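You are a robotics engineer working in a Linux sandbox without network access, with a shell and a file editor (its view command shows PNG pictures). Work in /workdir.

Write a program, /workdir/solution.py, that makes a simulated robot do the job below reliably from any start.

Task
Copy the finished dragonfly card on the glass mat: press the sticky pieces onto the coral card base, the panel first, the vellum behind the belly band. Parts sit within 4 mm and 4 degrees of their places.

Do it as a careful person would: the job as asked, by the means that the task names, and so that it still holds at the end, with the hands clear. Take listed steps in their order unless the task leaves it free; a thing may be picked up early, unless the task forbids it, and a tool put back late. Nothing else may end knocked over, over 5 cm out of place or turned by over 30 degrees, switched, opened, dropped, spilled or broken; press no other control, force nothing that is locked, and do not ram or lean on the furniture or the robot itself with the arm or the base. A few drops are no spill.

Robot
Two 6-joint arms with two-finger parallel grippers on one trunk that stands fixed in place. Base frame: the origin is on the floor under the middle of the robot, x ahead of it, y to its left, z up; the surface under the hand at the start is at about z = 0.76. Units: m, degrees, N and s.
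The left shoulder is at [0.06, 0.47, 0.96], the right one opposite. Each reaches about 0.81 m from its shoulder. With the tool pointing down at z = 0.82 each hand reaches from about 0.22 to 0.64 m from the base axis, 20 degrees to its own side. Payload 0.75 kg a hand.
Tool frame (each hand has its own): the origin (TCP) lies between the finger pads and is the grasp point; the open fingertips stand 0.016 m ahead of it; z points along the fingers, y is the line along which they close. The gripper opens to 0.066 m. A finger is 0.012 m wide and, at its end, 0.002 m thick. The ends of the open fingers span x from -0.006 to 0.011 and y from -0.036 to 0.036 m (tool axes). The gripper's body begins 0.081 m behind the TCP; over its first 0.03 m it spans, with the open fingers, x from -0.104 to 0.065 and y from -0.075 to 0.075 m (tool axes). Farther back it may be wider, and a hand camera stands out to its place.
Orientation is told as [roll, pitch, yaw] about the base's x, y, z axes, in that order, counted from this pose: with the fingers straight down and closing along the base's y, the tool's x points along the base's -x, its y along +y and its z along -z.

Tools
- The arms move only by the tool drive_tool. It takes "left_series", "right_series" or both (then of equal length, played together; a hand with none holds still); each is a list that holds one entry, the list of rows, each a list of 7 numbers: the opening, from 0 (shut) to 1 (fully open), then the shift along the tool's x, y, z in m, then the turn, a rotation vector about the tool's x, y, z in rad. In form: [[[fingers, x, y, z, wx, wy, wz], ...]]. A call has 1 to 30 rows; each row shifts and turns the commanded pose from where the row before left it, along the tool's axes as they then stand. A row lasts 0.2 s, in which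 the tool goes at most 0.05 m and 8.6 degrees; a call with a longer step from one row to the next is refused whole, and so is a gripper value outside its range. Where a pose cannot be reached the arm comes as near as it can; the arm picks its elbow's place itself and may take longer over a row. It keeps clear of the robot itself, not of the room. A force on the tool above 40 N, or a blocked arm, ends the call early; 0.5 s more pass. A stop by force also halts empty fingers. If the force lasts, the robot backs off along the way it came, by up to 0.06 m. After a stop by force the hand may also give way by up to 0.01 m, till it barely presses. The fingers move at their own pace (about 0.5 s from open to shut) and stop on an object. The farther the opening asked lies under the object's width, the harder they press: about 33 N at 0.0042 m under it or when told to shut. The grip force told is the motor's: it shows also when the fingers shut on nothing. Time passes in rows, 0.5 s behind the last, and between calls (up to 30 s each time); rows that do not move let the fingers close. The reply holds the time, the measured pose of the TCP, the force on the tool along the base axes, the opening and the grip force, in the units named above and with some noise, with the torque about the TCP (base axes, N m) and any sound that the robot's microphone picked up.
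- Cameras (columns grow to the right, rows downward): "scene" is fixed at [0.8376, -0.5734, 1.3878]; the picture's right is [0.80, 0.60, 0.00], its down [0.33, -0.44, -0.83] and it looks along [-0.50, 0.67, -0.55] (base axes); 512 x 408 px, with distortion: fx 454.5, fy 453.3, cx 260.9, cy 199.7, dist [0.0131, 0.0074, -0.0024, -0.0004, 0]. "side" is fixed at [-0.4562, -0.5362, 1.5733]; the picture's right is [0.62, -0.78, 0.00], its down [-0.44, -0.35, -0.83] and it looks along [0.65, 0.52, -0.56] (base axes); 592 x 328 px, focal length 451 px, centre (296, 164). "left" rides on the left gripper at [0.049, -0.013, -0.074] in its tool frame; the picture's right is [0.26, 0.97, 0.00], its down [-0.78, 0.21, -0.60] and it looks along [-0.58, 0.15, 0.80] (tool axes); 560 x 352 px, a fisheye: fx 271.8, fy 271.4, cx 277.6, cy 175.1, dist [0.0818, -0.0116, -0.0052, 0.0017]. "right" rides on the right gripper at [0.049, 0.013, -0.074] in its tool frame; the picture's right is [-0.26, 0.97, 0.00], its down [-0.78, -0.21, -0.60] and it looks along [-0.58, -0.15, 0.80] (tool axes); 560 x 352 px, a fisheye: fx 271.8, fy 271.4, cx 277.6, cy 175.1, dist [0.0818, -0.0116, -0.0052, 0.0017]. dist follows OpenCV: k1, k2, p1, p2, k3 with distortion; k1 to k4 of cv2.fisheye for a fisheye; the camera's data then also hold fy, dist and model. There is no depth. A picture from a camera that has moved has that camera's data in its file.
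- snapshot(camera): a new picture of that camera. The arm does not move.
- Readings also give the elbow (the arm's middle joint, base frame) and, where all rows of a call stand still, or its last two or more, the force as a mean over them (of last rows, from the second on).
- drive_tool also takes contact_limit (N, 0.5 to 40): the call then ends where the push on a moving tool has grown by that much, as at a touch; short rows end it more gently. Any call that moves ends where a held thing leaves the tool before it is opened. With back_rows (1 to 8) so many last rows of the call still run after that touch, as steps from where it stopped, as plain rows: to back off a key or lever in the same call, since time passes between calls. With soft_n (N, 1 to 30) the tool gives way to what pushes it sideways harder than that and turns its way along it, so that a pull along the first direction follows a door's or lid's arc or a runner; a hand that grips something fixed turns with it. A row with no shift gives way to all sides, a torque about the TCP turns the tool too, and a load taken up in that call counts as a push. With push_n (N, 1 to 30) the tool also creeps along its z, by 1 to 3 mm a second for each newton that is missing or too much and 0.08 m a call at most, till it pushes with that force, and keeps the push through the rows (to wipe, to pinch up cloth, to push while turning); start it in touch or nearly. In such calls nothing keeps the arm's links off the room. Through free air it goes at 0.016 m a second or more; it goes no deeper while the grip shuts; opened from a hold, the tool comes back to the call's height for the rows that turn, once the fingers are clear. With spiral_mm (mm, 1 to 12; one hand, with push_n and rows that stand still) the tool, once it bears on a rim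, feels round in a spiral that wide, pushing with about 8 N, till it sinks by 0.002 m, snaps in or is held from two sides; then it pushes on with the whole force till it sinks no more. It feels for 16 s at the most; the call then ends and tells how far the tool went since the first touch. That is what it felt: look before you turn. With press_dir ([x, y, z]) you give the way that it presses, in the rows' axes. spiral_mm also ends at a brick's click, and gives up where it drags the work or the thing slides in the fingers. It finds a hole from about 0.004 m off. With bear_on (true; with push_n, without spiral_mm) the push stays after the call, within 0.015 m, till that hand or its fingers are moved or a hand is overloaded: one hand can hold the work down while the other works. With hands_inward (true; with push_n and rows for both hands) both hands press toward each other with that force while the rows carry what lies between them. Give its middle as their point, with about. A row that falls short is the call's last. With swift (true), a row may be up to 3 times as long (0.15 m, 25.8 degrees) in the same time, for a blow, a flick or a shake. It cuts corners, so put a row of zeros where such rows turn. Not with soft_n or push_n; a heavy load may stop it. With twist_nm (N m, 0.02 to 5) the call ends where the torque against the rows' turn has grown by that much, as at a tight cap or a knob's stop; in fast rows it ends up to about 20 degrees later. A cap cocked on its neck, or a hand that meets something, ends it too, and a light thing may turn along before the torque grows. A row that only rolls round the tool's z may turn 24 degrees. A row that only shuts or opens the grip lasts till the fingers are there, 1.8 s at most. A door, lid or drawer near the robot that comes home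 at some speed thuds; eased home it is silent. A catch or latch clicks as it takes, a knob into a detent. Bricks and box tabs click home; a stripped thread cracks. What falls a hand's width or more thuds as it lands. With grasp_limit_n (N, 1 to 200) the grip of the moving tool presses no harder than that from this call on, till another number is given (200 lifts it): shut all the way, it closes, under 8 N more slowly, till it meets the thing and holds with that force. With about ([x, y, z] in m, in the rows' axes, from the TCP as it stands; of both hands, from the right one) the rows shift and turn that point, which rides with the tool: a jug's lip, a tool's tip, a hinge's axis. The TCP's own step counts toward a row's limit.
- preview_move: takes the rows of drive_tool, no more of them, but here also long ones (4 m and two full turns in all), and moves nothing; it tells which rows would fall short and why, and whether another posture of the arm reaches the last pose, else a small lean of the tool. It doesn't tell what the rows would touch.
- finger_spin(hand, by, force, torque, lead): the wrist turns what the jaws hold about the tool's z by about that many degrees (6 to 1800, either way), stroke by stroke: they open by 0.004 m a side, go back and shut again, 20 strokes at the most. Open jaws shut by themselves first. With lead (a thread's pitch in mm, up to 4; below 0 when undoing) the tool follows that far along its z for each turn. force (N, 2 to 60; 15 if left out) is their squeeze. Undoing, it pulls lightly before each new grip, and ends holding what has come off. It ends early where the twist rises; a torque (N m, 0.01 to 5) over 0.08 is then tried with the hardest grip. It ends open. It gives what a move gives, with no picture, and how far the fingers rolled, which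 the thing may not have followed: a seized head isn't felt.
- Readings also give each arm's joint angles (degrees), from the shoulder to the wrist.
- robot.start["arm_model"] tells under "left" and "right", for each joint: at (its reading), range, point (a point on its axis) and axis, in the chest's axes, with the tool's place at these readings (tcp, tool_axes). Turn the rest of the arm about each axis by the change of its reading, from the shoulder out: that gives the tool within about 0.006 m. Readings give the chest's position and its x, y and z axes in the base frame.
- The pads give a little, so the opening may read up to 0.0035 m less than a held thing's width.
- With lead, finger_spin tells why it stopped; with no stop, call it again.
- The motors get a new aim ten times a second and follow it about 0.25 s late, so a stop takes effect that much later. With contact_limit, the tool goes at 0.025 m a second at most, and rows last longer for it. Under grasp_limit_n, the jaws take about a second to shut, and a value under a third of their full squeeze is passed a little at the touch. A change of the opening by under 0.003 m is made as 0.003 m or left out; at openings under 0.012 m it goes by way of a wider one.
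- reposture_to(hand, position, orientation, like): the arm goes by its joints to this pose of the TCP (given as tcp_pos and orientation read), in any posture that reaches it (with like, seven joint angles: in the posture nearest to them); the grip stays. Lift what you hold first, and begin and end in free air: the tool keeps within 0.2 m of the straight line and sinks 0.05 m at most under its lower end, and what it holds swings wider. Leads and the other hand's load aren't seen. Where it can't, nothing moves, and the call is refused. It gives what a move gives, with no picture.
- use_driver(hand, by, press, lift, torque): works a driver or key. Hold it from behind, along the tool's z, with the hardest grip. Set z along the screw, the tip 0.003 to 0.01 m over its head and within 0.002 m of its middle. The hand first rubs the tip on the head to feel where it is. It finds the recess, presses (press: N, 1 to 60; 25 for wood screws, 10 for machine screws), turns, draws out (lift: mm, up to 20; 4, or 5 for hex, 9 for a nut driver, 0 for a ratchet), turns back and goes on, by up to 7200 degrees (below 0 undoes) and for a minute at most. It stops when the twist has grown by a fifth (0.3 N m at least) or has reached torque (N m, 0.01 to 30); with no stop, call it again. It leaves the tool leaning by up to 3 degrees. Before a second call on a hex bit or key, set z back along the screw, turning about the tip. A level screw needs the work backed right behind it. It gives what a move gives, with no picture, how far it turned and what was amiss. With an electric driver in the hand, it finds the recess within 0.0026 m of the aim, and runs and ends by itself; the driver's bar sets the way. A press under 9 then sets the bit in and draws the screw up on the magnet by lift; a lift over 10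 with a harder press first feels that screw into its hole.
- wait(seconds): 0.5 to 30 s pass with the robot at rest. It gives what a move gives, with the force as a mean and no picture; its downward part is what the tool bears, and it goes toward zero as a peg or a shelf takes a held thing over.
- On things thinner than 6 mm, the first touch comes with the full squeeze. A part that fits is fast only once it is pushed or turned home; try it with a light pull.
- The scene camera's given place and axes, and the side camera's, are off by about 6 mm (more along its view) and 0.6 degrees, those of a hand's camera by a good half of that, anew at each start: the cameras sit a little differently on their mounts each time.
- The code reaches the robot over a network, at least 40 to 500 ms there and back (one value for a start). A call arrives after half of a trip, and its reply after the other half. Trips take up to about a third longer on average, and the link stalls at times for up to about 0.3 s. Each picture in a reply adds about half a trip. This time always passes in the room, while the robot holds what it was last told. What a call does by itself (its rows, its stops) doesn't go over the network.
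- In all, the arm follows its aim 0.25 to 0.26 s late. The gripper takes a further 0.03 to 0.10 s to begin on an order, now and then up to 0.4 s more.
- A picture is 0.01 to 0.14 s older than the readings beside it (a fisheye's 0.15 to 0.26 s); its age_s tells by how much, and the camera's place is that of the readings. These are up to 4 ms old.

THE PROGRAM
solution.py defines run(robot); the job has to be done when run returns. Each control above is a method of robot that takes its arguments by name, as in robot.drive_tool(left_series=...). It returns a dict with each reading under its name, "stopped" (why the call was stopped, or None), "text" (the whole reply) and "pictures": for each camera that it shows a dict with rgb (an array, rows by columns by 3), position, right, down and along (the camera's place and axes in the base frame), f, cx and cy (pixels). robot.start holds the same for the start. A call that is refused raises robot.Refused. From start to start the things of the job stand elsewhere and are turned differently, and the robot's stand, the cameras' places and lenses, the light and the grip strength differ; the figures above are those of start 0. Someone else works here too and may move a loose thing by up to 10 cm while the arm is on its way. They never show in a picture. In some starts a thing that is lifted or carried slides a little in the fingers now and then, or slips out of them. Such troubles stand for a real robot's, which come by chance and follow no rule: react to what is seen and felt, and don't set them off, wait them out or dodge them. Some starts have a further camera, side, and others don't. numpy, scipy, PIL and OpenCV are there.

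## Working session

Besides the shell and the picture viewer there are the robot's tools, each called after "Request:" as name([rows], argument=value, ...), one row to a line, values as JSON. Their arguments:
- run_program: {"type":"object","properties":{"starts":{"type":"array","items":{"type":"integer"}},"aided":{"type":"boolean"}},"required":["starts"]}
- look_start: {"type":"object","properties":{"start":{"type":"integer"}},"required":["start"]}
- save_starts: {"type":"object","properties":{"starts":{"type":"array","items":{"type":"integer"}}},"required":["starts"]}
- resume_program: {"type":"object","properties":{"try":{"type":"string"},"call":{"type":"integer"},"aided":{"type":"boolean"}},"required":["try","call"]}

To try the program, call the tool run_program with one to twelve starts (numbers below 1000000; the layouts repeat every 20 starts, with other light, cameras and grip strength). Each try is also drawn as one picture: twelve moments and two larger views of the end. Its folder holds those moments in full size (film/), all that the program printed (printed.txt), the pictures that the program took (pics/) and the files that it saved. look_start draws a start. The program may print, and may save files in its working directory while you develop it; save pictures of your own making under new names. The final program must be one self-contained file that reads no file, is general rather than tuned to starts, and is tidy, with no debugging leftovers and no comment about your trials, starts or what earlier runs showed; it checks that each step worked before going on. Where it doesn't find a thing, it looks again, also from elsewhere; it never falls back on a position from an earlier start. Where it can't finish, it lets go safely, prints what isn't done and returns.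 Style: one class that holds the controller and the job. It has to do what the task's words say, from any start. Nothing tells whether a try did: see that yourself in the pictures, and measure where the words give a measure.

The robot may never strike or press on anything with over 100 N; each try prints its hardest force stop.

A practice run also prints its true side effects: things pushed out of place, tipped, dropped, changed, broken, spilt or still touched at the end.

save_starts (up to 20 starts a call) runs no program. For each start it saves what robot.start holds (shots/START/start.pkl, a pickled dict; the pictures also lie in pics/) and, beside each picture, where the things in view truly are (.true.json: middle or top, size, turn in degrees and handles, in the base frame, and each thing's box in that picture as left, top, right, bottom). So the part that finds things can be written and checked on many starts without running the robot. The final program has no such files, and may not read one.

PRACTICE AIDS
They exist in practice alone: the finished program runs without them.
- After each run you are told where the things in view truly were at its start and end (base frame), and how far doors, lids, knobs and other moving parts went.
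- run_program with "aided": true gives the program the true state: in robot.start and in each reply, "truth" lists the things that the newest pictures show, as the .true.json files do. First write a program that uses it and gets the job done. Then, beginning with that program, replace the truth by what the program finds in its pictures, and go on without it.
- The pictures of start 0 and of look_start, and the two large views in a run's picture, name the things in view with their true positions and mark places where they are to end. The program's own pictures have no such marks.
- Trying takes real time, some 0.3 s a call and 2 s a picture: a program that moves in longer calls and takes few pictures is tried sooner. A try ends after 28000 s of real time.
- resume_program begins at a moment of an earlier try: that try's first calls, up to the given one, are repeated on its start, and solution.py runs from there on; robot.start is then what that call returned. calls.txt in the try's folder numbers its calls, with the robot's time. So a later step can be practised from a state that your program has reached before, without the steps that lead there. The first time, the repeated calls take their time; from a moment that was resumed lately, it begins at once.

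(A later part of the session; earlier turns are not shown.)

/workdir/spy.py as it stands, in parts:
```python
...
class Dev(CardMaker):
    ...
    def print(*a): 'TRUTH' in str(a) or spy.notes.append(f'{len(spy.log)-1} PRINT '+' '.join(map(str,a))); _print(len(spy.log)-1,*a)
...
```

```bash
cd /workdir && cut -c1-190 runs/052_start12/notes.txt | head -90
```

```text
2 survey right card t=4
4   fit r card ok 0.96 [383.9 2.4 778.0 0.0 0.0 -88.8] d [9.2 -10.6 -0.0 0.0 0.0 -1.3] T[0.385, 0.0, 0.777] -90.0 t0
6   fit r fingers ok 0.98 [382.3 2.2 817.9 -179.3 -29.7 90.8] d [-0.3 0.1 0.8 -0.0 0.1 0.1] 
6 survey right card t=9
8   fit r card ok 1.00 [381.2 -4.8 778.0 0.0 0.0 -88.4] d [1.2 -0.8 0.0 0.0 0.0 -0.9] T[0.385, 0.0, 0.777] -90.0 t0
8 attach panel t=12
8 pick_panel t=12
8 survey left panel card t=12
10   fit l panel ok 0.98 [366.2 222.9 800.0 -0.0 -0.0 -87.1] d [-21.4 4.2 0.0 -0.0 -0.0 -2.5] T[0.36, 0.224, 0.799] -90.0 t0
12   fit l fingers ok 1.00 [367.6 221.6 845.4 -179.6 -30.0 -87.3] d [0.1 -1.4 0.1 0.4 0.0 0.2] 
12 survey left panel card t=18
14   fit l panel ok 0.95 [368.2 226.9 800.0 0.0 -0.0 -88.0] d [-0.3 0.2 -0.0 0.0 -0.0 -0.7] T[0.36, 0.224, 0.799] -90.0 t0
16   fit l panel ok 1.00 [363.1 234.0 799.9 -0.0 -0.0 -89.4] d [-7.3 -4.8 -0.0 -0.0 -0.0 -1.4] T[0.36, 0.224, 0.799] -90.0 t0
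16   fit l card FAIL 0.00 [386.8 -5.8 778.0 0.0 0.0 -89.6] d [1.2 5.6 0.0 0.0 0.0 -1.2] T[0.385, 0.0, 0.777] -90.0 t0
19   fit l panel ok 1.00 [361.1 234.8 800.0 -0.0 -0.0 -89.6] d [-0.8 -2.0 0.0 -0.0 -0.0 -0.2] T[0.36, 0.224, 0.799] -90.0 t0
20   grip l 24.0 -> 0.0239 0.1
22   fit l panel ok 1.00 [360.4 235.4 800.0 -0.0 -0.0 -89.5] d [-0.6 -0.7 -0.0 -0.0 -0.0 0.0] T[0.36, 0.224, 0.799] -90.0 t0
29   grip l 0.0 -> 0.0022 19.1
31   grip l 0.0 -> 0.0013 16.7
31 lay_panel t=58
33   fit r card ok 1.00 [381.4 -5.6 778.0 0.0 0.0 -90.0] d [0.8 0.1 0.0 0.0 0.0 -1.6] T[0.385, 0.0, 0.777] -90.0 t0
36   fit r panel FAIL 0.12 [387.8 -12.5 821.5 -0.3 31.9 -89.8] d [-4.1 5.3 -1.5 -0.3 0.0 0.0] T[0.379, -0.03, 0.818] -89.0 t32
36   fit r panel ok 0.86 [372.0 -33.1 818.0 2.8 31.5 -88.4] d [-2.8 -2.6 6.3 2.1 -0.3 1.2] T[0.379, -0.03, 0.818] -89.0 t32
36   fit r card FAIL 0.00 [378.0 -2.3 778.0 0.0 0.0 -89.5] d [0.0 0.0 0.0 0.0 -0.0 -0.0] T[0.385, 0.0, 0.777] -90.0 t0
40   fit r panel ok 0.88 [377.8 -13.0 817.1 -1.1 31.9 -89.7] d [-0.1 -0.1 0.2 -1.1 -0.2 -0.1] T[0.385, -0.011, 0.817] -90.0 t32
40   fit r card ok 1.00 [378.4 -2.7 778.0 0.0 0.0 -89.6] d [0.6 0.3 -0.0 -0.0 0.0 -0.1] T[0.385, 0.0, 0.777] -90.0 t0
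46   alight 5 [-0.3 0.2 -0.5 0.0 -0.3 -0.8]
47   grip l 20.0 -> 0.0203 0.1
49   fit r panel ok 0.71 [378.1 -5.8 780.8 0.2 0.8 -89.4] d [3.1 -0.3 0.9 0.2 0.9 0.3] T[0.384, -0.005, 0.782] -90.0 t4
49   fit r card FAIL 0.00 [379.6 -1.3 778.0 0.0 -0.0 -89.7] d [-0.1 0.1 -0.0 0.0 0.0 -0.0] T[0.385, 0.0, 0.777] -90.0 t0
51   grip l 0.0 -> 0.0014 13.3
53   grip l 0.0 -> 0.0014 12.7
53 lay_panel t=100
55   fit r card FAIL 0.00 [379.5 -1.5 778.0 0.0 -0.0 -89.7] d [0.0 0.0 0.0 0.0 0.0 0.0] T[0.385, 0.0, 0.777] -90.0 t0
57 survey right card t=108
59   fit r card ok 1.00 [379.9 0.3 778.0 0.0 -0.0 -89.9] d [-1.8 -0.1 -0.0 0.0 -0.0 0.1] T[0.385, 0.0, 0.777] -90.0 t0
59 lay_panel t=111
61   fit r card ok 0.98 [378.9 -0.4 778.0 0.0 -0.0 -89.8] d [0.7 -0.9 -0.0 -0.0 -0.0 0.1] T[0.385, 0.0, 0.777] -90.0 t0
64   fit r panel ok 1.00 [379.1 -8.2 821.7 1.0 31.2 -90.5] d [-3.2 -1.0 1.2 1.5 -0.9 -0.7] T[0.386, -0.009, 0.822] -91.0 t32
64   fit r card ok 1.00 [378.2 -0.1 778.0 -0.0 -0.0 -89.7] d [0.2 0.1 -0.0 -0.0 0.0 0.0] T[0.385, 0.0, 0.777] -90.0 t0
67   fit r panel ok 1.00 [378.1 -10.4 817.4 0.0 31.7 -89.8] d [-0.2 -0.1 0.0 0.1 -0.3 0.0] T[0.385, -0.011, 0.817] -90.0 t33
67   fit r card ok 1.00 [378.2 -0.1 778.0 -0.0 -0.0 -89.7] d [0.1 0.0 -0.0 0.0 0.0 -0.0] T[0.385, 0.0, 0.777] -90.0 t0
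71   alight 4 [0.2 -0.3 0.5 -0.1 -0.4 -0.6]
72   grip l 20.0 -> 0.0205 0.0
74   fit r panel ok 0.71 [377.3 -4.1 781.5 0.2 1.5 -89.9] d [3.9 -0.9 0.9 0.2 0.9 -0.2] T[0.384, -0.005, 0.783] -91.0 t4
74   fit r card FAIL 0.00 [379.1 0.4 778.0 -0.0 -0.0 -89.7] d [0.0 0.0 -0.0 0.0 -0.0 -0.0] T[0.385, 0.0, 0.777] -90.0 t0
76   grip l 0.0 -> 0.0014 11.0
78   grip l 0.0 -> 0.0013 17.1
78 lay_panel t=148
80   fit r card FAIL 0.00 [379.1 0.4 778.0 -0.0 -0.0 -89.7] d [-0.0 -0.0 -0.0 -0.0 0.0 0.0] T[0.385, 0.0, 0.777] -90.0 t0
82 survey right card t=156
84   fit r card ok 1.00 [379.3 2.6 778.0 0.0 -0.0 -89.9] d [-0.2 1.3 -0.0 0.0 -0.0 0.1] T[0.385, 0.0, 0.777] -90.0 t0
84 lay_panel t=159
86   fit r card ok 1.00 [378.1 1.1 778.0 -0.0 -0.0 -89.6] d [1.5 -1.2 -0.0 -0.0 -0.0 0.3] T[0.385, 0.0, 0.777] -90.0 t0
89   fit r panel ok 1.00 [378.2 -6.8 823.7 0.1 31.0 -91.3] d [-3.3 -1.5 0.5 1.1 -0.8 -1.7] T[0.385, -0.009, 0.823] -92.0 t32
89   fit r card ok 1.00 [378.1 1.2 778.0 -0.0 -0.0 -89.6] d [-0.2 0.2 0.0 -0.0 0.0 -0.0] T[0.385, 0.0, 0.777] -90.0 t0
91   fit r panel ok 1.00 [377.2 -8.6 817.0 0.1 32.0 -89.6] d [-0.3 -0.6 -0.0 0.0 -0.1 0.0] T[0.384, -0.01, 0.816] -90.0 t33
91   fit r card ok 1.00 [378.1 1.1 778.0 -0.0 -0.0 -89.6] d [0.0 -0.0 0.0 -0.0 -0.0 0.0] T[0.385, 0.0, 0.777] -90.0 t0
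101   alight 8 [-0.5 -0.6 -0.2 0.2 0.0 -0.0]
102   grip l 20.0 -> 0.0203 0.0
104   fit r panel ok 0.86 [377.5 -2.0 781.9 0.2 1.7 -89.7] d [3.1 -0.6 1.0 0.2 0.9 -0.2] T[0.384, -0.003, 0.782] -90.0 t3
104   fit r card FAIL 0.00 [378.6 1.1 778.0 -0.0 -0.0 -89.6] d [-0.1 0.0 0.0 0.0 0.0 0.0] T[0.385, 0.0, 0.777] -90.0 t0
106   grip l 0.0 -> 0.0014 12.8
108   grip l 0.0 -> 0.0014 12.6
108 lay_panel t=204
110   fit r card ok 1.00 [378.4 0.6 778.0 -0.0 -0.0 -89.5] d [0.4 -0.2 -0.0 -0.0 -0.0 0.0] T[0.385, -0.001, 0.777] -90.0 t0
113   fit r panel ok 1.00 [377.9 -9.3 819.9 -0.2 31.5 -90.6] d [-0.9 -0.8 -0.0 0.6 -0.5 -0.9] T[0.385, -0.011, 0.821] -91.0 t32
113   fit r card ok 1.00 [378.6 0.6 778.0 -0.0 -0.0 -89.6] d [-0.1 0.2 0.0 0.0 0.0 -0.0] T[0.385, -0.001, 0.777] -90.0 t0
116   fit r panel ok 1.00 [378.6 -9.9 817.0 0.4 31.7 -89.4] d [-0.4 -0.1 0.1 0.1 -0.3 0.2] T[0.386, -0.012, 0.818] -90.0 t33
116   fit r card ok 0.97 [378.6 0.6 778.0 -0.0 -0.0 -89.5] d [0.0 0.0 -0.0 0.0 -0.0 0.0] T[0.385, -0.001, 0.777] -90.0 t0
121   alight 5 [-0.1 -0.1 -0.5 0.1 -0.3 -0.4]
122   grip l 20.0 -> 0.0205 0.1
124   fit r panel ok 0.86 [378.0 -3.0 781.1 0.2 1.4 -90.0] d [3.6 -0.7 0.6 0.2 0.9 -0.5] T[0.385, -0.004, 0.782] -91.0 t3
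124   fit r card FAIL 0.00 [379.2 0.3 777.9 -0.0 -0.0 -89.5] d [-0.1 0.0 0.0 0.0 0.0 0.0] T[0.385, 0.0, 0.777] -90.0 t0
126   grip l 0.0 -> 0.0014 32.7
128   grip l 0.0 -> 0.0014 15.5
128 lay_panel t=236
130   fit r card ok 1.00 [379.3 -0.1 777.9 -0.0 -0.0 -89.5] d [0.3 0.1 -0.0 0.0 -0.0 0.0] T[0.385, -0.001, 0.777] -90.0 t0
133   fit r panel ok 1.00 [377.4 -9.9 820.9 -0.4 30.9 -90.8] d [-0.9 -0.7 -0.2 0.4 -1.1 -1.0] T[0.384, -0.011, 0.823] -91.0 t32
133   fit r card ok 1.00 [379.2 -0.3 777.9 -0.0 -0.0 -89.5] d [0.2 -0.1 -0.0 -0.0 0.0 -0.1] T[0.385, -0.001, 0.777] -90.0 t0
135   fit r panel ok 1.00 [379.1 -10.7 817.5 0.1 31.7 -89.7] d [-0.1 -0.3 0.1 0.1 -0.3 -0.1] T[0.386, -0.012, 0.819] -90.0 t33
135   fit r card ok 1.00 [379.3 -0.3 777.9 -0.0 -0.0 -89.6] d [0.0 0.1 0.0 0.0 0.0 -0.0] T[0.385, -0.001, 0.777] -90.0 t0
139   alight 4 [-1.0 1.0 -1.5 0.3 1.2 0.1]
140   grip l 20.0 -> 0.0203 0.0
142   fit r panel ok 0.86 [379.3 -4.3 780.4 0.3 0.8 -89.7] d [4.1 -0.1 0.6 0.3 1.0 -0.1] T[0.386, -0.005, 0.782] -90.0 t4
142   fit r card FAIL 0.00 [379.8 -0.7 777.9 -0.0 -0.0 -89.5] d [-0.1 0.1 0.0 0.0 0.0 0.0] T[0.385, 0.0, 0.777] -90.0 t0
144   grip l 0.0 -> 0.0016 7.0
146   grip l 0.0 -> 0.0014 15.3
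146 lay_panel t=266
148   fit r card FAIL 0.06 [379.7 -0.9 777.9 -0.0 -0.0 -89.5] d [0.1 0.0 -0.0 0.0 -0.0 0.0] T[0.385, 0.0, 0.777] -90.0 t0
```

View /workdir/runs/052_start12/film.png

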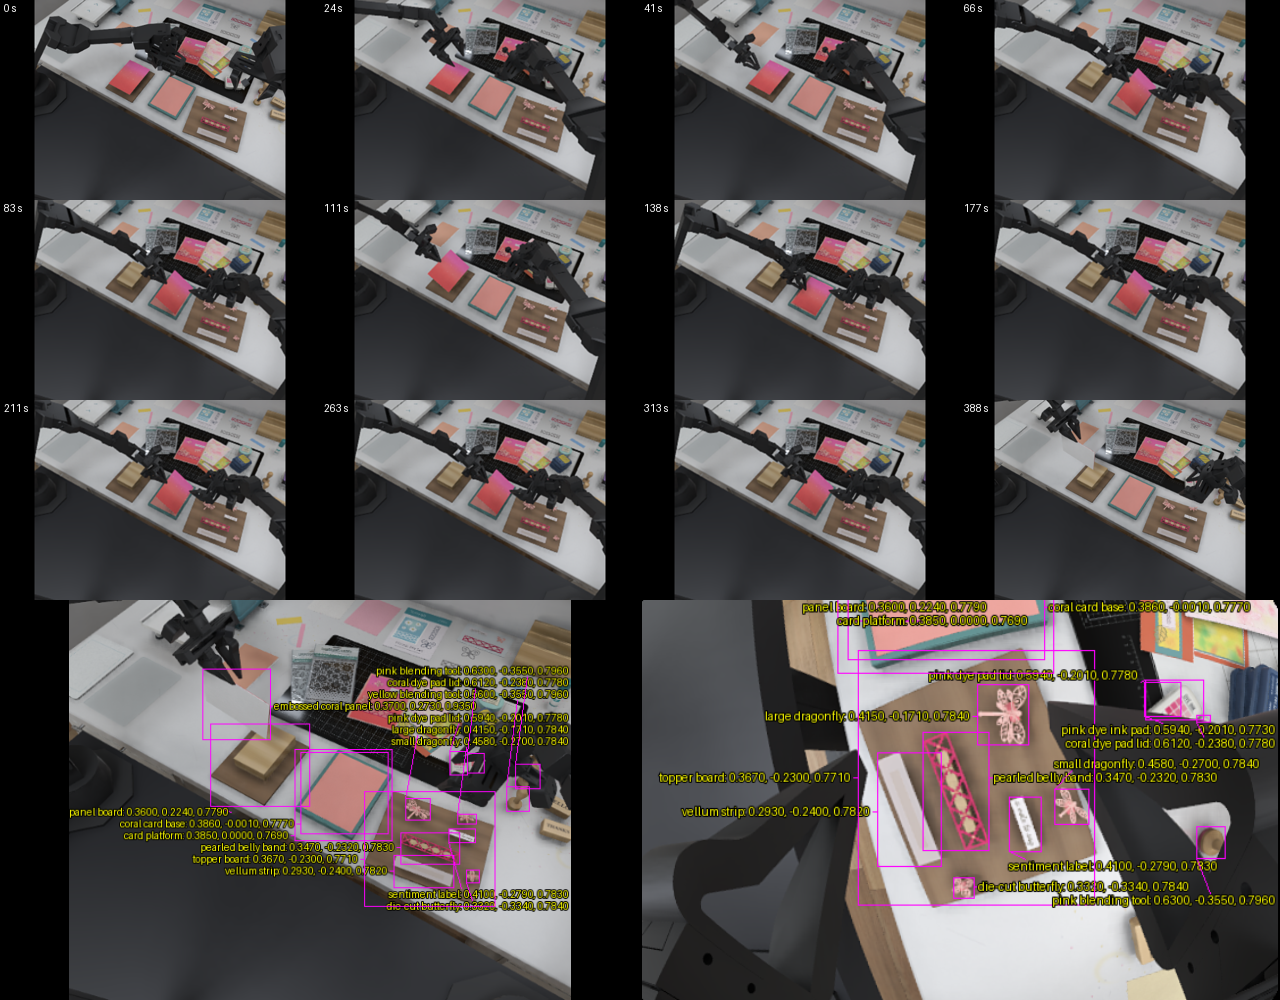

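```bash
cd /workdir && cat crop.py; ls runs/052_start12/ | head -40; python - <<'E'
import cv2,numpy as np
d='runs/052_start12/'
ims=[cv2.imread(d+f) for f in ('o036_card_FAIL.jpg','o040_card.jpg','o049_card_FAIL.jpg','o049_panel.jpg')]
cv2.imwrite('v/a.png',np.vstack([np.hstack(ims[:2]),np.hstack(ims[2:])]))
E
```

```text
exec(open('job.py').read()); exec(open('spy.py').read())
import lib
ims=[]; R=int(sys.argv[1]); k=int(sys.argv[2]); nc=int(sys.argv[3])
for a in sys.argv[4:]:
    run,i,n=a.split(':'); i=int(i); n=[x for x in TN if x.startswith(n)][0]
    L,m=load(run); v=restore(m,L,i,i+1); t=m.things[n]
    e=m.find_edges(m.without(v,*t.overlaps),t,2)
    px=m.project(v,carry(inv(m.camera(v))@m.seen_at(v,t),t.points)); c=px.mean(0).astype(int)
    im=lib.up(v.lens['rgb'],k); hit=np.zeros(len(px),bool); hit[e.found]=abs(e.miss)<.9
    for u,h,iv in zip(px,hit,e.in_view):
        if iv: cv2.circle(im,tuple(int(x*k+(k-1)/2) for x in u),1,(0,255,0) if h else (0,0,255),-1)
    x0,y0=np.clip(c[0]-R,0,560-2*R)*k,np.clip(c[1]-R,0,352-2*R)*k
    ims.append(lib.lab(im[y0:y0+2*R*k,x0:x0+2*R*k],a[4:]))
lib.save('v/a.png',lib.tile(ims,nc))
calls.txt
film
film.png
log.pkl
notes.txt
o004_card.jpg
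o006_finge.jpg
o008_card.jpg
o010_panel.jpg
o012_finge.jpg
o014_panel.jpg
o016_card_FAIL.jpg
o016_panel.jpg
o019_panel.jpg
o022_panel.jpg
o033_card.jpg
o036_card_FAIL.jpg
o036_panel.jpg
o036_panel_FAIL.jpg
o040_card.jpg
o040_panel.jpg
o049_card_FAIL.jpg
o049_panel.jpg
o055_card_FAIL.jpg
o059_card.jpg
o061_card.jpg
o064_card.jpg
o064_panel.jpg
o067_card.jpg
o067_panel.jpg
o074_card_FAIL.jpg
o074_panel.jpg
o080_card_FAIL.jpg
o084_card.jpg
o086_card.jpg
o089_card.jpg
o089_panel.jpg
o091_card.jpg
o091_panel.jpg
o104_card_FAIL.jpg
```

View /workdir/v/a.png

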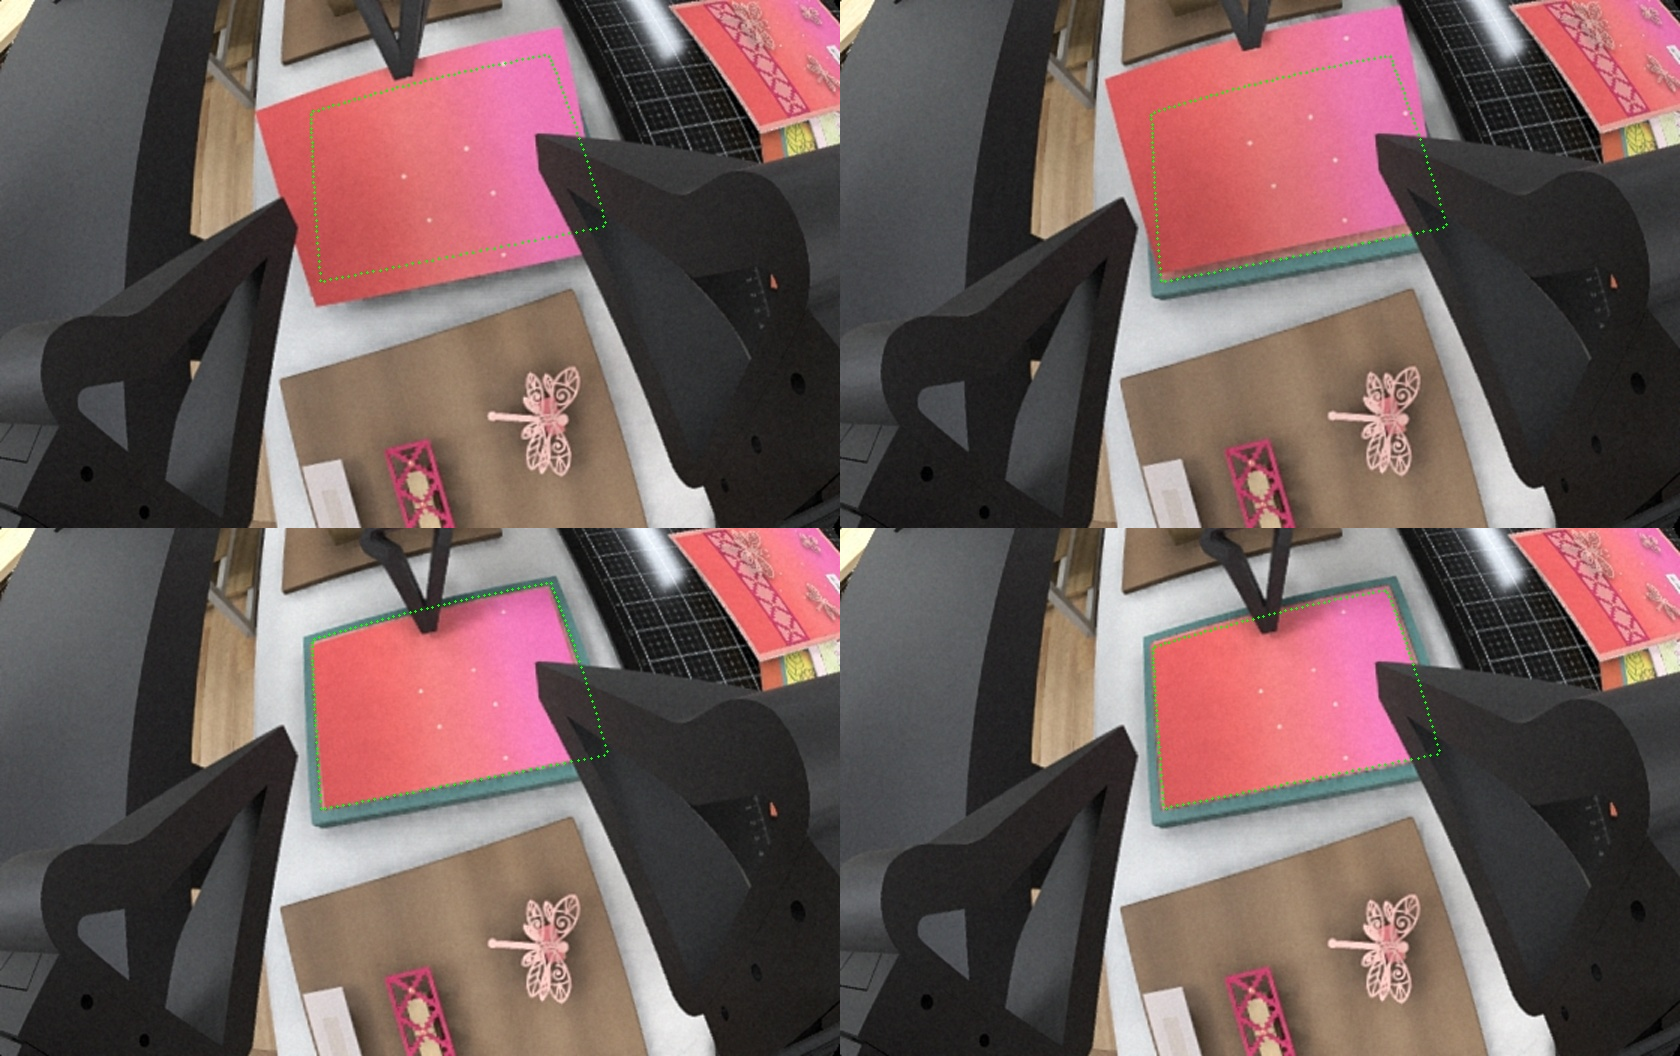

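```bash
cd /workdir && grep -n -A48 'attach vellum' runs/052_start15/notes.txt | cut -d- -f2- | cut -c1-170
```

```text
53:106 attach vellum t=246
106 find_topper vellum t=246
108   fit r vellum ok 1.00 [285.9 -135.2 782.6 -0.1 -0.0 -90.7] d [0.4 -0.2 0.4 -0.1 -0.0 0.0] T[0.282, -0.134, 0.782] -90.0 t0
108  in_place vellum False [233.9 -57.3 2.2 -0.1 -0.0 0.1]
108 pick vellum t=251
109   grip r 43.0 -> 0.0429 0.1
111   fit r vellum ok 1.00 [286.0 -135.2 782.6 -0.1 -0.0 -90.6] d [0.0 0.0 0.0 -0.0 -0.0 0.1] T[0.282, -0.134, 0.782] -90.0 t0
119   alight 8 [-0.6 -1.9 -1.4 -0.5 0.2 -0.1]
120   grip r 0.0 -> 0.0267 6.7
121   grip r 0.0 -> 0.0267 10.1
124 lay vellum t=298
126   fit r card ok 0.98 [390.7 97.1 778.0 0.0 0.0 -90.7] d [0.1 0.1 -0.0 0.0 0.0 0.0] T[0.385, 0.099, 0.777] -90.0 t0
126   fit r vellum ok 0.66 [346.3 86.9 864.1 -0.2 -0.4 -90.6] d [3.1 -0.1 -0.3 0.2 -0.0 0.0] T[0.34, 0.079, 0.838] -90.0 t34
128   fit r card ok 0.95 [390.7 97.2 778.0 0.0 0.0 -90.7] d [-0.1 0.0 -0.0 0.0 0.0 0.0] T[0.385, 0.099, 0.777] -90.0 t0
135   grip r 35.0 -> 0.0348 0.1
136 find_topper vellum t=328
139   grip r 66.0 -> 0.0656 0.0
140   fit r card ok 0.98 [390.6 97.1 778.0 0.0 0.0 -90.7] d [0.1 -0.1 0.0 0.0 -0.0 -0.0] T[0.385, 0.099, 0.777] -90.0 t0
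140   fit r vellum ok 0.99 [348.9 100.2 781.1 -0.1 0.3 -90.8] d [-2.1 -0.1 0.6 -0.1 0.3 0.3] T[0.343, 0.102, 0.781] -90.0 t1
140  in_place vellum False [-3.0 2.0 0.6 -0.1 0.3 -0.1]
140 pick vellum t=333
141   grip r 37.0 -> 0.0367 0.0
143   fit r vellum ok 1.00 [349.0 100.0 781.1 -0.1 0.4 -90.7] d [0.2 0.0 0.0 -0.0 0.1 0.1] T[0.343, 0.102, 0.781] -90.0 t1
151   alight 8 [1.3 1.2 1.6 -0.0 -0.2 -0.1]
152   grip r 0.0 -> 0.0 15.6
152 PRINT Working on the vellum: the fingers missed the vellum.
152 RECOVER
153   grip r 8.0 -> 0.0081 0.1
154 find_topper vellum t=363
156   grip r 66.0 -> 0.0656 0.0
157   fit r card ok 0.98 [390.7 96.7 777.9 0.0 0.0 -90.6] d [-0.1 -0.2 0.0 0.0 -0.0 0.0] T[0.385, 0.099, 0.777] -90.0 t0
157   fit r vellum ok 1.00 [348.9 100.1 781.2 0.2 0.3 -90.8] d [-0.1 -0.1 0.1 0.2 -0.1 -0.1] T[0.343, 0.102, 0.78] -90.0 t0
157  in_place vellum False [-3.0 2.2 0.7 0.2 0.3 -0.2]
157 pick vellum t=367
158   grip r 37.0 -> 0.0367 0.2
160   fit r vellum ok 1.00 [348.9 100.1 781.1 0.3 0.2 -90.8] d [0.0 0.0 -0.0 0.1 -0.1 0.0] T[0.343, 0.102, 0.78] -90.0 t0
163   alight 3 [0.1 0.5 0.8 0.1 0.2 -0.1]
164   grip r 0.0 -> 0.0267 6.3
165   grip r 0.0 -> 0.0267 9.4
166 STOPPED stopped in row 8 (right hand): the held thing left the tool; the commanded pose is now the measured one
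166 PRINT Working on the vellum: stopped in row 8 (right hand): the held thing left the tool; the commanded pose is now the measured one.
166 RECOVER
167   grip r 14.7 -> 0.0151 0.1
168 find_topper vellum t=390
170   grip r 66.0 -> 0.0656 0.0
171   fit r card ok 1.00 [391.1 96.9 777.9 0.0 0.0 -90.4] d [-0.3 0.4 0.0 -0.0 -0.0 0.3] T[0.385, 0.099, 0.777] -90.0 t1
171   fit r vellum ok 1.00 [349.2 100.9 781.4 1.2 -0.5 -90.3] d [3.4 -0.0 3.0 1.2 -0.5 0.4] T[0.343, 0.101, 0.781] -90.0 t1
171  in_place vellum False [-3.4 2.2 1.0 1.2 -0.5 0.0]
171 pick vellum t=395
```

```bash
cd /workdir && grep -A34 'attach vellum' runs/052_start16/notes.txt | cut -c1-170; for d in runs/05[012]*; do echo $d $(grep -A1 'grip l 20.0' $d/notes.txt | grep 'fit r panel' | sed 's/.* d \[\([^ ]* [^ ]*\) .*/(\1)/' | head -4); done
```

```text
107 attach vellum t=234
107 find_topper vellum t=234
109   fit r vellum FAIL 0.00 [275.2 -249.5 782.6 -0.0 -0.1 -90.2] d [-0.0 -0.1 0.3 -0.0 -0.1 -0.2] T[0.284, -0.253, 0.782] -90.0 t0
109   fit r vellum ok 1.00 [275.3 -254.9 782.3 -0.9 -0.6 -90.2] d [-0.1 -0.1 -0.0 -0.9 -0.7 -0.1] T[0.284, -0.253, 0.782] -90.0 t0
109  in_place vellum False [255.3 -55.8 1.9 -1.0 -0.6 0.2]
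109 pick vellum t=238
110   grip r 43.0 -> 0.043 0.1
112   fit r vellum ok 1.00 [275.8 -254.7 782.4 -1.4 -1.0 -90.2] d [-0.2 0.5 0.1 -0.5 -0.3 -0.1] T[0.284, -0.253, 0.782] -90.0 t0
116   alight 4 [2.0 -1.0 -0.2 0.1 -0.1 -0.3]
117   grip r 0.0 -> 0.0267 7.6
118   grip r 0.0 -> 0.0267 10.0
122 lay vellum t=277
124   fit r card ok 0.97 [377.5 -0.5 777.8 0.0 -0.0 -90.3] d [0.4 0.7 -0.0 0.0 0.0 0.1] T[0.385, 0.0, 0.777] -90.0 t0
124   fit r vellum FAIL 0.00 [334.0 -8.0 865.0 -0.1 0.1 -90.7] d [0.0 -0.3 -1.3 0.2 0.5 0.0] T[0.342, -0.021, 0.839] -91.0 t35
124   fit r vellum FAIL 0.26 [333.9 -21.9 866.0 -0.2 -0.2 -90.9] d [4.2 -1.4 -0.4 0.0 0.2 2.4] T[0.342, -0.021, 0.839] -91.0 t35
126   fit r card ok 1.00 [377.3 -0.4 777.8 0.0 -0.0 -90.3] d [-0.0 -0.2 -0.0 0.0 -0.0 -0.0] T[0.385, 0.0, 0.777] -90.0 t0
130   grip r 35.0 -> 0.0347 0.1
131 find_topper vellum t=299
134   grip r 66.0 -> 0.0656 0.1
135   fit r card ok 0.98 [377.0 -0.8 777.8 0.0 -0.0 -90.5] d [0.4 -0.3 -0.0 0.0 -0.0 -0.1] T[0.385, -0.001, 0.777] -90.0 t0
135   fit r vellum ok 1.00 [332.5 2.7 780.3 -0.4 0.0 -90.0] d [-1.0 -0.8 0.0 -0.4 0.0 0.2] T[0.341, 0.003, 0.781] -90.0 t1
135  in_place vellum True [-3.5 -0.8 0.0 -0.4 0.1 0.5]
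135 press vellum t=304
136   grip r 0.0 -> 0.0 9.8
142   alight 5 [-0.6 1.3 0.5 0.0 -0.0 0.8]
144   bear 8 [0.5 -1.2 -1.1 -0.7 -0.8 0.9] z 2.9 [-0.93, 0.53, 18.09]
153   alight 6 [0.5 -0.7 -0.4 -0.3 0.0 -0.3]
155   bear 8 [0.1 -0.3 -0.4 -0.5 -0.7 0.8] z 2.7 [-1.57, 0.71, 17.56]
166   alight 8 [-1.0 -0.5 -0.7 0.1 0.9 -0.1]
168   bear 8 [0.3 -0.2 -0.5 -0.5 -0.8 0.5] z 2.3 [-2.09, -0.64, 18.86]
179   alight 8 [0.4 1.3 1.3 0.2 -0.2 -0.4]
181   bear 8 [0.0 -0.5 -2.0 -0.4 -0.5 0.7] z 2.8 [2.02, 2.23, 17.88]
191   alight 7 [-0.5 1.4 0.0 0.4 0.2 -0.1]
193   bear 8 [0.0 -0.8 -0.7 -0.2 -0.7 1.0] z 2.8 [3.11, 3.67, 20.46]
198   grip r 66.0 -> 0.066 0.0
runs/050_start0 (-0.6 -0.1)
runs/050_start1 (-1.7 -0.7)
runs/050_start18 (-0.3 -0.8)
runs/050_start8 (-0.2 -0.3)
runs/051_start11 (-0.4 -0.0)
runs/051_start2 (-0.4 -0.3)
runs/051_start3 (0.6 0.2)
runs/051_start5 (0.1 0.8)
runs/051_start6 (0.1 -0.1)
runs/051_start9 (0.6 -0.1)
runs/052_start12 (3.1 -0.3) (3.9 -0.9) (3.1 -0.6) (3.6 -0.7)
runs/052_start13 (-1.2 1.1) (-1.4 0.1)
runs/052_start14 (0.5 -0.2)
runs/052_start15 (-0.0 -0.0)
runs/052_start16 (-0.5 -0.6)
runs/052_start17 (-0.4 -0.3)
runs/052_start19 (-1.1 -1.1)
```

```bash
cd /workdir && python - <<'E'
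import cv2,numpy as np,glob
fs=['runs/052_start15/o126_vellu.jpg','runs/052_start16/o124_vellu_FAIL.jpg']
fs+=[sorted(glob.glob('runs/052_start13/o*_vellu*.jpg'))[2],sorted(glob.glob('runs/052_start14/o*_vellu*.jpg'))[2]]
print(fs)
ims=[cv2.imread(f) for f in fs]
cv2.imwrite('v/a.png',np.vstack([np.hstack(ims[:2]),np.hstack(ims[2:])]))
E
for d in runs/05[012]*; do echo $d; grep -A14 'lay vellum' $d/notes.txt | grep -E 'fit r vellum|in_place' | head -4| cut -c1-150; done
```

```text
['runs/052_start15/o126_vellu.jpg', 'runs/052_start16/o124_vellu_FAIL.jpg', 'runs/052_start13/o142_vellu_FAIL.jpg', 'runs/052_start14/o129_vellu.jpg']
runs/050_start0
131   fit r vellum ok 1.00 [342.9 95.8 780.4 -0.3 0.1 -90.2] d [0.9 -0.5 0.0 -0.3 0.1 -0.1] T[0.341, 0.097, 0.781] -90.0 t1
131  in_place vellum True [2.0 -0.4 0.0 -0.3 0.1 0.0]
runs/050_start1
135   fit r vellum FAIL 0.12 [337.9 107.1 781.2 0.3 0.1 -89.1] d [-0.4 0.2 0.8 0.3 0.1 0.1] T[0.341, 0.101, 0.78] -90.0 t0
135   fit r vellum ok 0.92 [337.9 106.9 782.3 3.4 0.2 -89.2] d [-0.3 0.2 1.8 3.4 0.2 0.1] T[0.341, 0.101, 0.78] -90.0 t0
135  in_place vellum True [-2.5 0.5 1.8 3.4 0.2 -0.1]
runs/050_start18
143   fit r vellum FAIL 0.50 [340.4 3.5 781.3 -0.2 0.3 -89.3] d [0.1 -0.3 0.8 -0.2 0.3 0.0] T[0.342, 0.0, 0.781] -90.0 t1
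143   fit r vellum ok 0.98 [340.4 4.1 783.2 2.8 0.9 -89.4] d [-0.5 -0.2 2.7 2.8 0.9 -0.1] T[0.342, 0.0, 0.781] -90.0 t1
143  in_place vellum True [-1.9 0.2 2.8 2.8 0.9 0.0]
runs/050_start8
135   fit r vellum ok 1.00 [338.2 -50.2 780.2 -0.2 0.3 -90.1] d [-0.1 -0.2 -0.2 -0.2 0.3 0.3] T[0.34, -0.051, 0.781] -90.0 t0
135  in_place vellum True [-0.1 -0.9 -0.2 -0.2 0.3 0.3]
runs/051_start11
135   fit r vellum ok 0.98 [345.7 52.0 781.7 0.1 0.3 -90.0] d [-0.4 -0.1 1.3 0.1 0.3 0.1] T[0.34, 0.051, 0.781] -90.0 t1
135  in_place vellum True [-2.3 -0.9 1.4 0.1 0.4 0.1]
runs/051_start2
142   fit r vellum ok 1.00 [339.3 -3.3 780.3 -0.2 0.1 -90.8] d [0.6 -0.2 -0.1 -0.2 0.1 0.0] T[0.341, -0.001, 0.78] -90.0 t0
142  in_place vellum True [-0.1 -0.6 -0.1 -0.2 0.0 -0.0]
runs/051_start3
136   fit r vellum ok 0.96 [339.9 1.3 781.5 0.3 0.5 -90.2] d [-0.7 -0.2 1.0 0.3 0.5 0.1] T[0.339, 0.001, 0.781] -90.0 t1
136  in_place vellum True [-2.5 -2.1 1.1 0.3 0.5 0.2]
runs/051_start5
133   fit r vellum ok 1.00 [341.1 98.6 780.3 -0.3 0.1 -90.5] d [1.0 -0.4 -0.1 -0.3 0.1 0.1] T[0.341, 0.1, 0.781] -90.0 t0
133  in_place vellum True [0.2 -0.4 -0.1 -0.3 0.1 0.0]
runs/051_start6
137   fit r vellum ok 1.00 [336.8 100.5 780.3 -0.4 -0.1 -89.6] d [1.3 -0.1 -0.1 -0.4 -0.1 0.2] T[0.34, 0.099, 0.781] -90.0 t0
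137  in_place vellum True [0.1 -1.2 -0.1 -0.4 -0.1 0.2]
runs/051_start9
142   fit r vellum FAIL 0.42 [343.1 101.7 781.0 0.4 0.2 -90.1] d [-0.6 -0.2 0.7 0.4 0.2 -0.1] T[0.341, 0.1, 0.78] -90.0 t0
142   fit r vellum ok 0.88 [343.2 101.8 782.0 3.6 0.3 -90.2] d [-0.7 -0.1 1.7 3.6 0.3 -0.1] T[0.341, 0.1, 0.78] -90.0 t0
142  in_place vellum True [-2.3 -0.8 1.7 3.6 0.3 -0.0]
runs/052_start12
runs/052_start13
142   fit r vellum FAIL 0.00 [344.0 -11.4 862.5 -0.3 -0.5 -90.5] d [0.0 -0.2 -0.1 0.0 0.0 0.0] T[0.341, -0.023, 0.837] -90.0 t34
142   fit r vellum FAIL 0.45 [344.0 -21.4 862.8 -0.2 -0.5 -90.6] d [1.8 -1.3 0.0 0.2 0.0 4.9] T[0.341, -0.023, 0.837] -90.0 t34
151   fit r vellum ok 0.96 [343.6 0.4 781.4 0.2 0.4 -89.8] d [0.1 -0.5 1.1 0.2 0.4 0.1] T[0.341, 0.001, 0.781] -90.0 t0
151  in_place vellum True [-2.5 -0.7 1.2 0.2 0.4 0.6]
runs/052_start14
129   fit r vellum ok 0.89 [342.6 -6.6 864.4 -0.1 -0.3 -90.8] d [-0.3 -0.1 -0.6 0.1 0.1 -0.2] T[0.342, -0.02, 0.838] -90.0 t35
142   fit r vellum FAIL 0.50 [340.5 3.2 781.0 -0.1 0.2 -90.4] d [-1.2 -0.0 0.6 -0.1 0.2 0.0] T[0.34, 0.0, 0.781] -90.0 t1
142   fit r vellum ok 0.96 [340.6 2.2 783.2 3.6 0.6 -90.5] d [-0.1 0.0 2.8 3.6 0.6 -0.1] T[0.34, 0.0, 0.781] -90.0 t1
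142  in_place vellum True [-2.0 -1.1 2.8 3.6 0.6 0.0]
runs/052_start15
126   fit r vellum ok 0.66 [346.3 86.9 864.1 -0.2 -0.4 -90.6] d [3.1 -0.1 -0.3 0.2 -0.0 0.0] T[0.34, 0.079, 0.838] -90.0 t34
140   fit r vellum ok 0.99 [348.9 100.2 781.1 -0.1 0.3 -90.8] d [-2.1 -0.1 0.6 -0.1 0.3 0.3] T[0.343, 0.102, 0.781] -90.0 t1
140  in_place vellum False [-3.0 2.0 0.6 -0.1 0.3 -0.1]
143   fit r vellum ok 1.00 [349.0 100.0 781.1 -0.1 0.4 -90.7] d [0.2 0.0 0.0 -0.0 0.1 0.1] T[0.343, 0.102, 0.781] -90.0 t1
runs/052_start16
124   fit r vellum FAIL 0.00 [334.0 -8.0 865.0 -0.1 0.1 -90.7] d [0.0 -0.3 -1.3 0.2 0.5 0.0] T[0.342, -0.021, 0.839] -91.0 t35
124   fit r vellum FAIL 0.26 [333.9 -21.9 866.0 -0.2 -0.2 -90.9] d [4.2 -1.4 -0.4 0.0 0.2 2.4] T[0.342, -0.021, 0.839] -91.0 t35
135   fit r vellum ok 1.00 [332.5 2.7 780.3 -0.4 0.0 -90.0] d [-1.0 -0.8 0.0 -0.4 0.0 0.2] T[0.341, 0.003, 0.781] -90.0 t1
135  in_place vellum True [-3.5 -0.8 0.0 -0.4 0.1 0.5]
runs/052_start17
125   fit r vellum FAIL 0.00 [342.7 90.6 862.4 -0.1 -0.6 -90.5] d [0.0 -0.1 -0.4 0.1 -0.0 -0.2] T[0.343, 0.078, 0.836] -90.0 t36
125   fit r vellum FAIL 0.00 [342.6 99.1 862.5 -0.1 -0.5 -90.3] d [0.0 -1.6 -0.2 0.1 0.0 2.5] T[0.343, 0.078, 0.836] -90.0 t36
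136   fit r vellum ok 1.00 [340.3 99.3 780.3 -0.3 0.0 -89.7] d [0.4 -0.7 -0.0 -0.3 0.0 0.0] T[0.34, 0.1, 0.781] -90.0 t0
136  in_place vellum True [-0.2 -1.3 -0.0 -0.3 0.0 0.4]
runs/052_start19
117   fit r vellum FAIL 0.00 [341.8 85.4 856.2 -0.5 -1.1 -90.4] d [0.0 -0.2 -0.2 0.0 -0.0 0.2] T[0.342, 0.077, 0.831] -89.0 t34
117   fit r vellum FAIL 0.00 [341.8 95.3 856.1 -0.5 -1.1 -90.3] d [0.0 -0.4 -0.2 0.1 0.0 2.8] T[0.342, 0.077, 0.831] -89.0 t34
127   fit r vellum ok 1.00 [339.3 96.3 780.4 0.0 0.0 -90.3] d [0.6 -0.5 0.0 0.0 0.0 0.2] T[0.34, 0.1, 0.78] -90.0 t0
127  in_place vellum True [-0.2 -1.3 0.0 -0.0 0.0 0.5]
```

View /workdir/v/a.png

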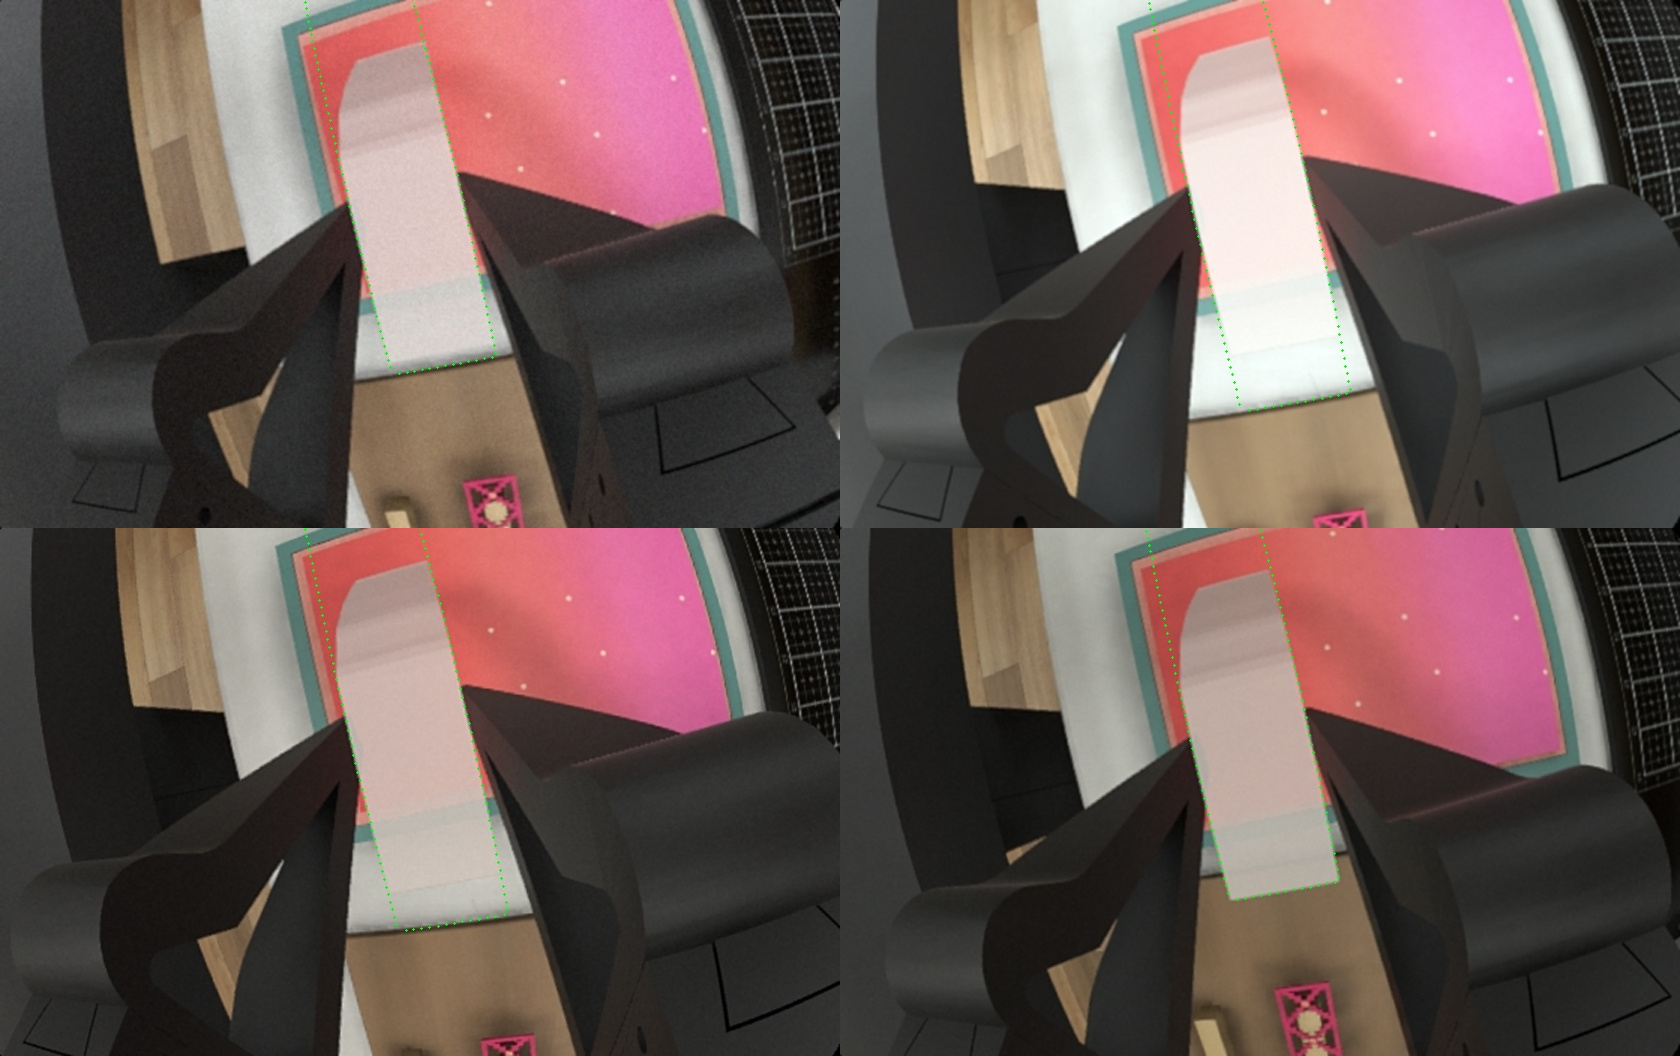

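```bash
cd /workdir && python crop.py 150 2 3 052_start13:151:vel 052_start14:142:vel 052_start16:135:vel 052_start15:140:vel 052_start17:136:vel 052_start19:127:vel; cat t20.py; python t20.py 052_start16 116 136 vellum
```

```text
exec(open('job.py').read()); exec(open('spy.py').read())
L,m=load(sys.argv[1]); a,b=int(sys.argv[2]),int(sys.argv[3]); names=sys.argv[4:]; h='left' if 'panel' in names[:1] else 'right'
for i,(n,kw,r,st) in enumerate(L):
    if i<a or i>b: continue
    t={x['name']:x for x in r.get('truth') or []}
    s=' '.join(str((t[TN[k]]['centre'],t[TN[k]]['yaw'],t[TN[k]]['tilt'],t[TN[k]]['foot_top_z'])) if TN[k] in t else '-' for k in names)
    if 'right_tcp_pos' in r and st:
        restore(m,L,i); print(i,n[:5],len(kw.get(h+'_series',[[]])[0]),fmt(m.stance(h)[0][:3,3]*1e3),r[h+'_gripper_width'],r[h+'_grasp_force'],s)
    else: print(i,n[:5],s)
116 drive 6 [277.6 -281.8 773.7] 0.043 0.2 ([0.284, -0.253, 0.782], -90.0, 0, [0.782, 0.783])
117 drive 1 [277.1 -282.1 773.5] 0.0267 7.6 ([0.285, -0.253, 0.782], -90.0, 0, [0.781, 0.783])
118 drive 1 [277.6 -281.8 773.4] 0.0267 10.0 ([0.286, -0.253, 0.782], -90.0, 0, [0.781, 0.783])
119 drive 30 [278.0 -279.5 781.1] 0.0267 9.5 ([0.286, -0.251, 0.786], -90.0, 23, [0.781, 0.79])
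120 drive 9 [278.7 -277.5 783.2] 0.0269 0.1 ([0.287, -0.249, 0.785], -90.0, 9, [0.777, 0.793])
121 drive 30 [276.5 -255.5 853.6] 0.0267 9.8 ([0.284, -0.24, 0.835], -90.0, 36, [0.808, 0.863])
122 drive 1 [276.4 -255.0 853.9] 0.0267 10.2 ([0.284, -0.24, 0.836], -90.0, 35, [0.808, 0.863])
123 drive 23 [334.1 -35.8 856.6] 0.0267 9.8 ([0.342, -0.021, 0.839], -91.0, 35, [0.811, 0.866])
124 snaps ([0.342, -0.021, 0.839], -91.0, 35, [0.811, 0.866])
125 drive 12 [332.1 -12.0 836.7] 0.0267 9.6 ([0.34, 0.002, 0.818], -90.0, 35, [0.791, 0.846])
126 snaps ([0.34, 0.002, 0.818], -90.0, 35, [0.791, 0.846])
127 drive 5 [332.4 -10.8 837.6] 0.0267 9.7 ([0.341, 0.003, 0.819], -90.0, 35, [0.792, 0.846])
128 drive 5 [333.2 -10.8 837.0] 0.0267 9.9 ([0.341, 0.003, 0.818], -90.0, 35, [0.791, 0.846])
129 drive 23 [333.3 -25.5 783.9] 0.0267 10.0 ([0.34, 0.002, 0.79], -90.0, 2, [0.787, 0.793])
130 drive 1 [333.2 -25.1 784.3] 0.0347 0.1 ([0.341, 0.003, 0.781], -90.0, 1, [0.779, 0.783])
131 drive 8 [336.9 -20.8 802.6] 0.0347 0.0 ([0.341, 0.003, 0.781], -90.0, 1, [0.779, 0.783])
132 drive 5 [337.6 -19.0 806.9] 0.0347 0.0 ([0.341, 0.003, 0.781], -90.0, 1, [0.779, 0.783])
133 drive 6 [335.3 1.9 815.1] 0.0347 0.0 ([0.341, 0.003, 0.781], -90.0, 1, [0.779, 0.783])
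134 drive 1 [334.7 1.8 815.1] 0.0656 0.1 ([0.341, 0.003, 0.781], -90.0, 1, [0.779, 0.783])
135 snaps ([0.341, 0.003, 0.781], -90.0, 1, [0.779, 0.783])
136 drive 1 [335.1 1.9 815.9] 0.0 9.8 ([0.341, 0.003, 0.781], -90.0, 1, [0.779, 0.783])
```

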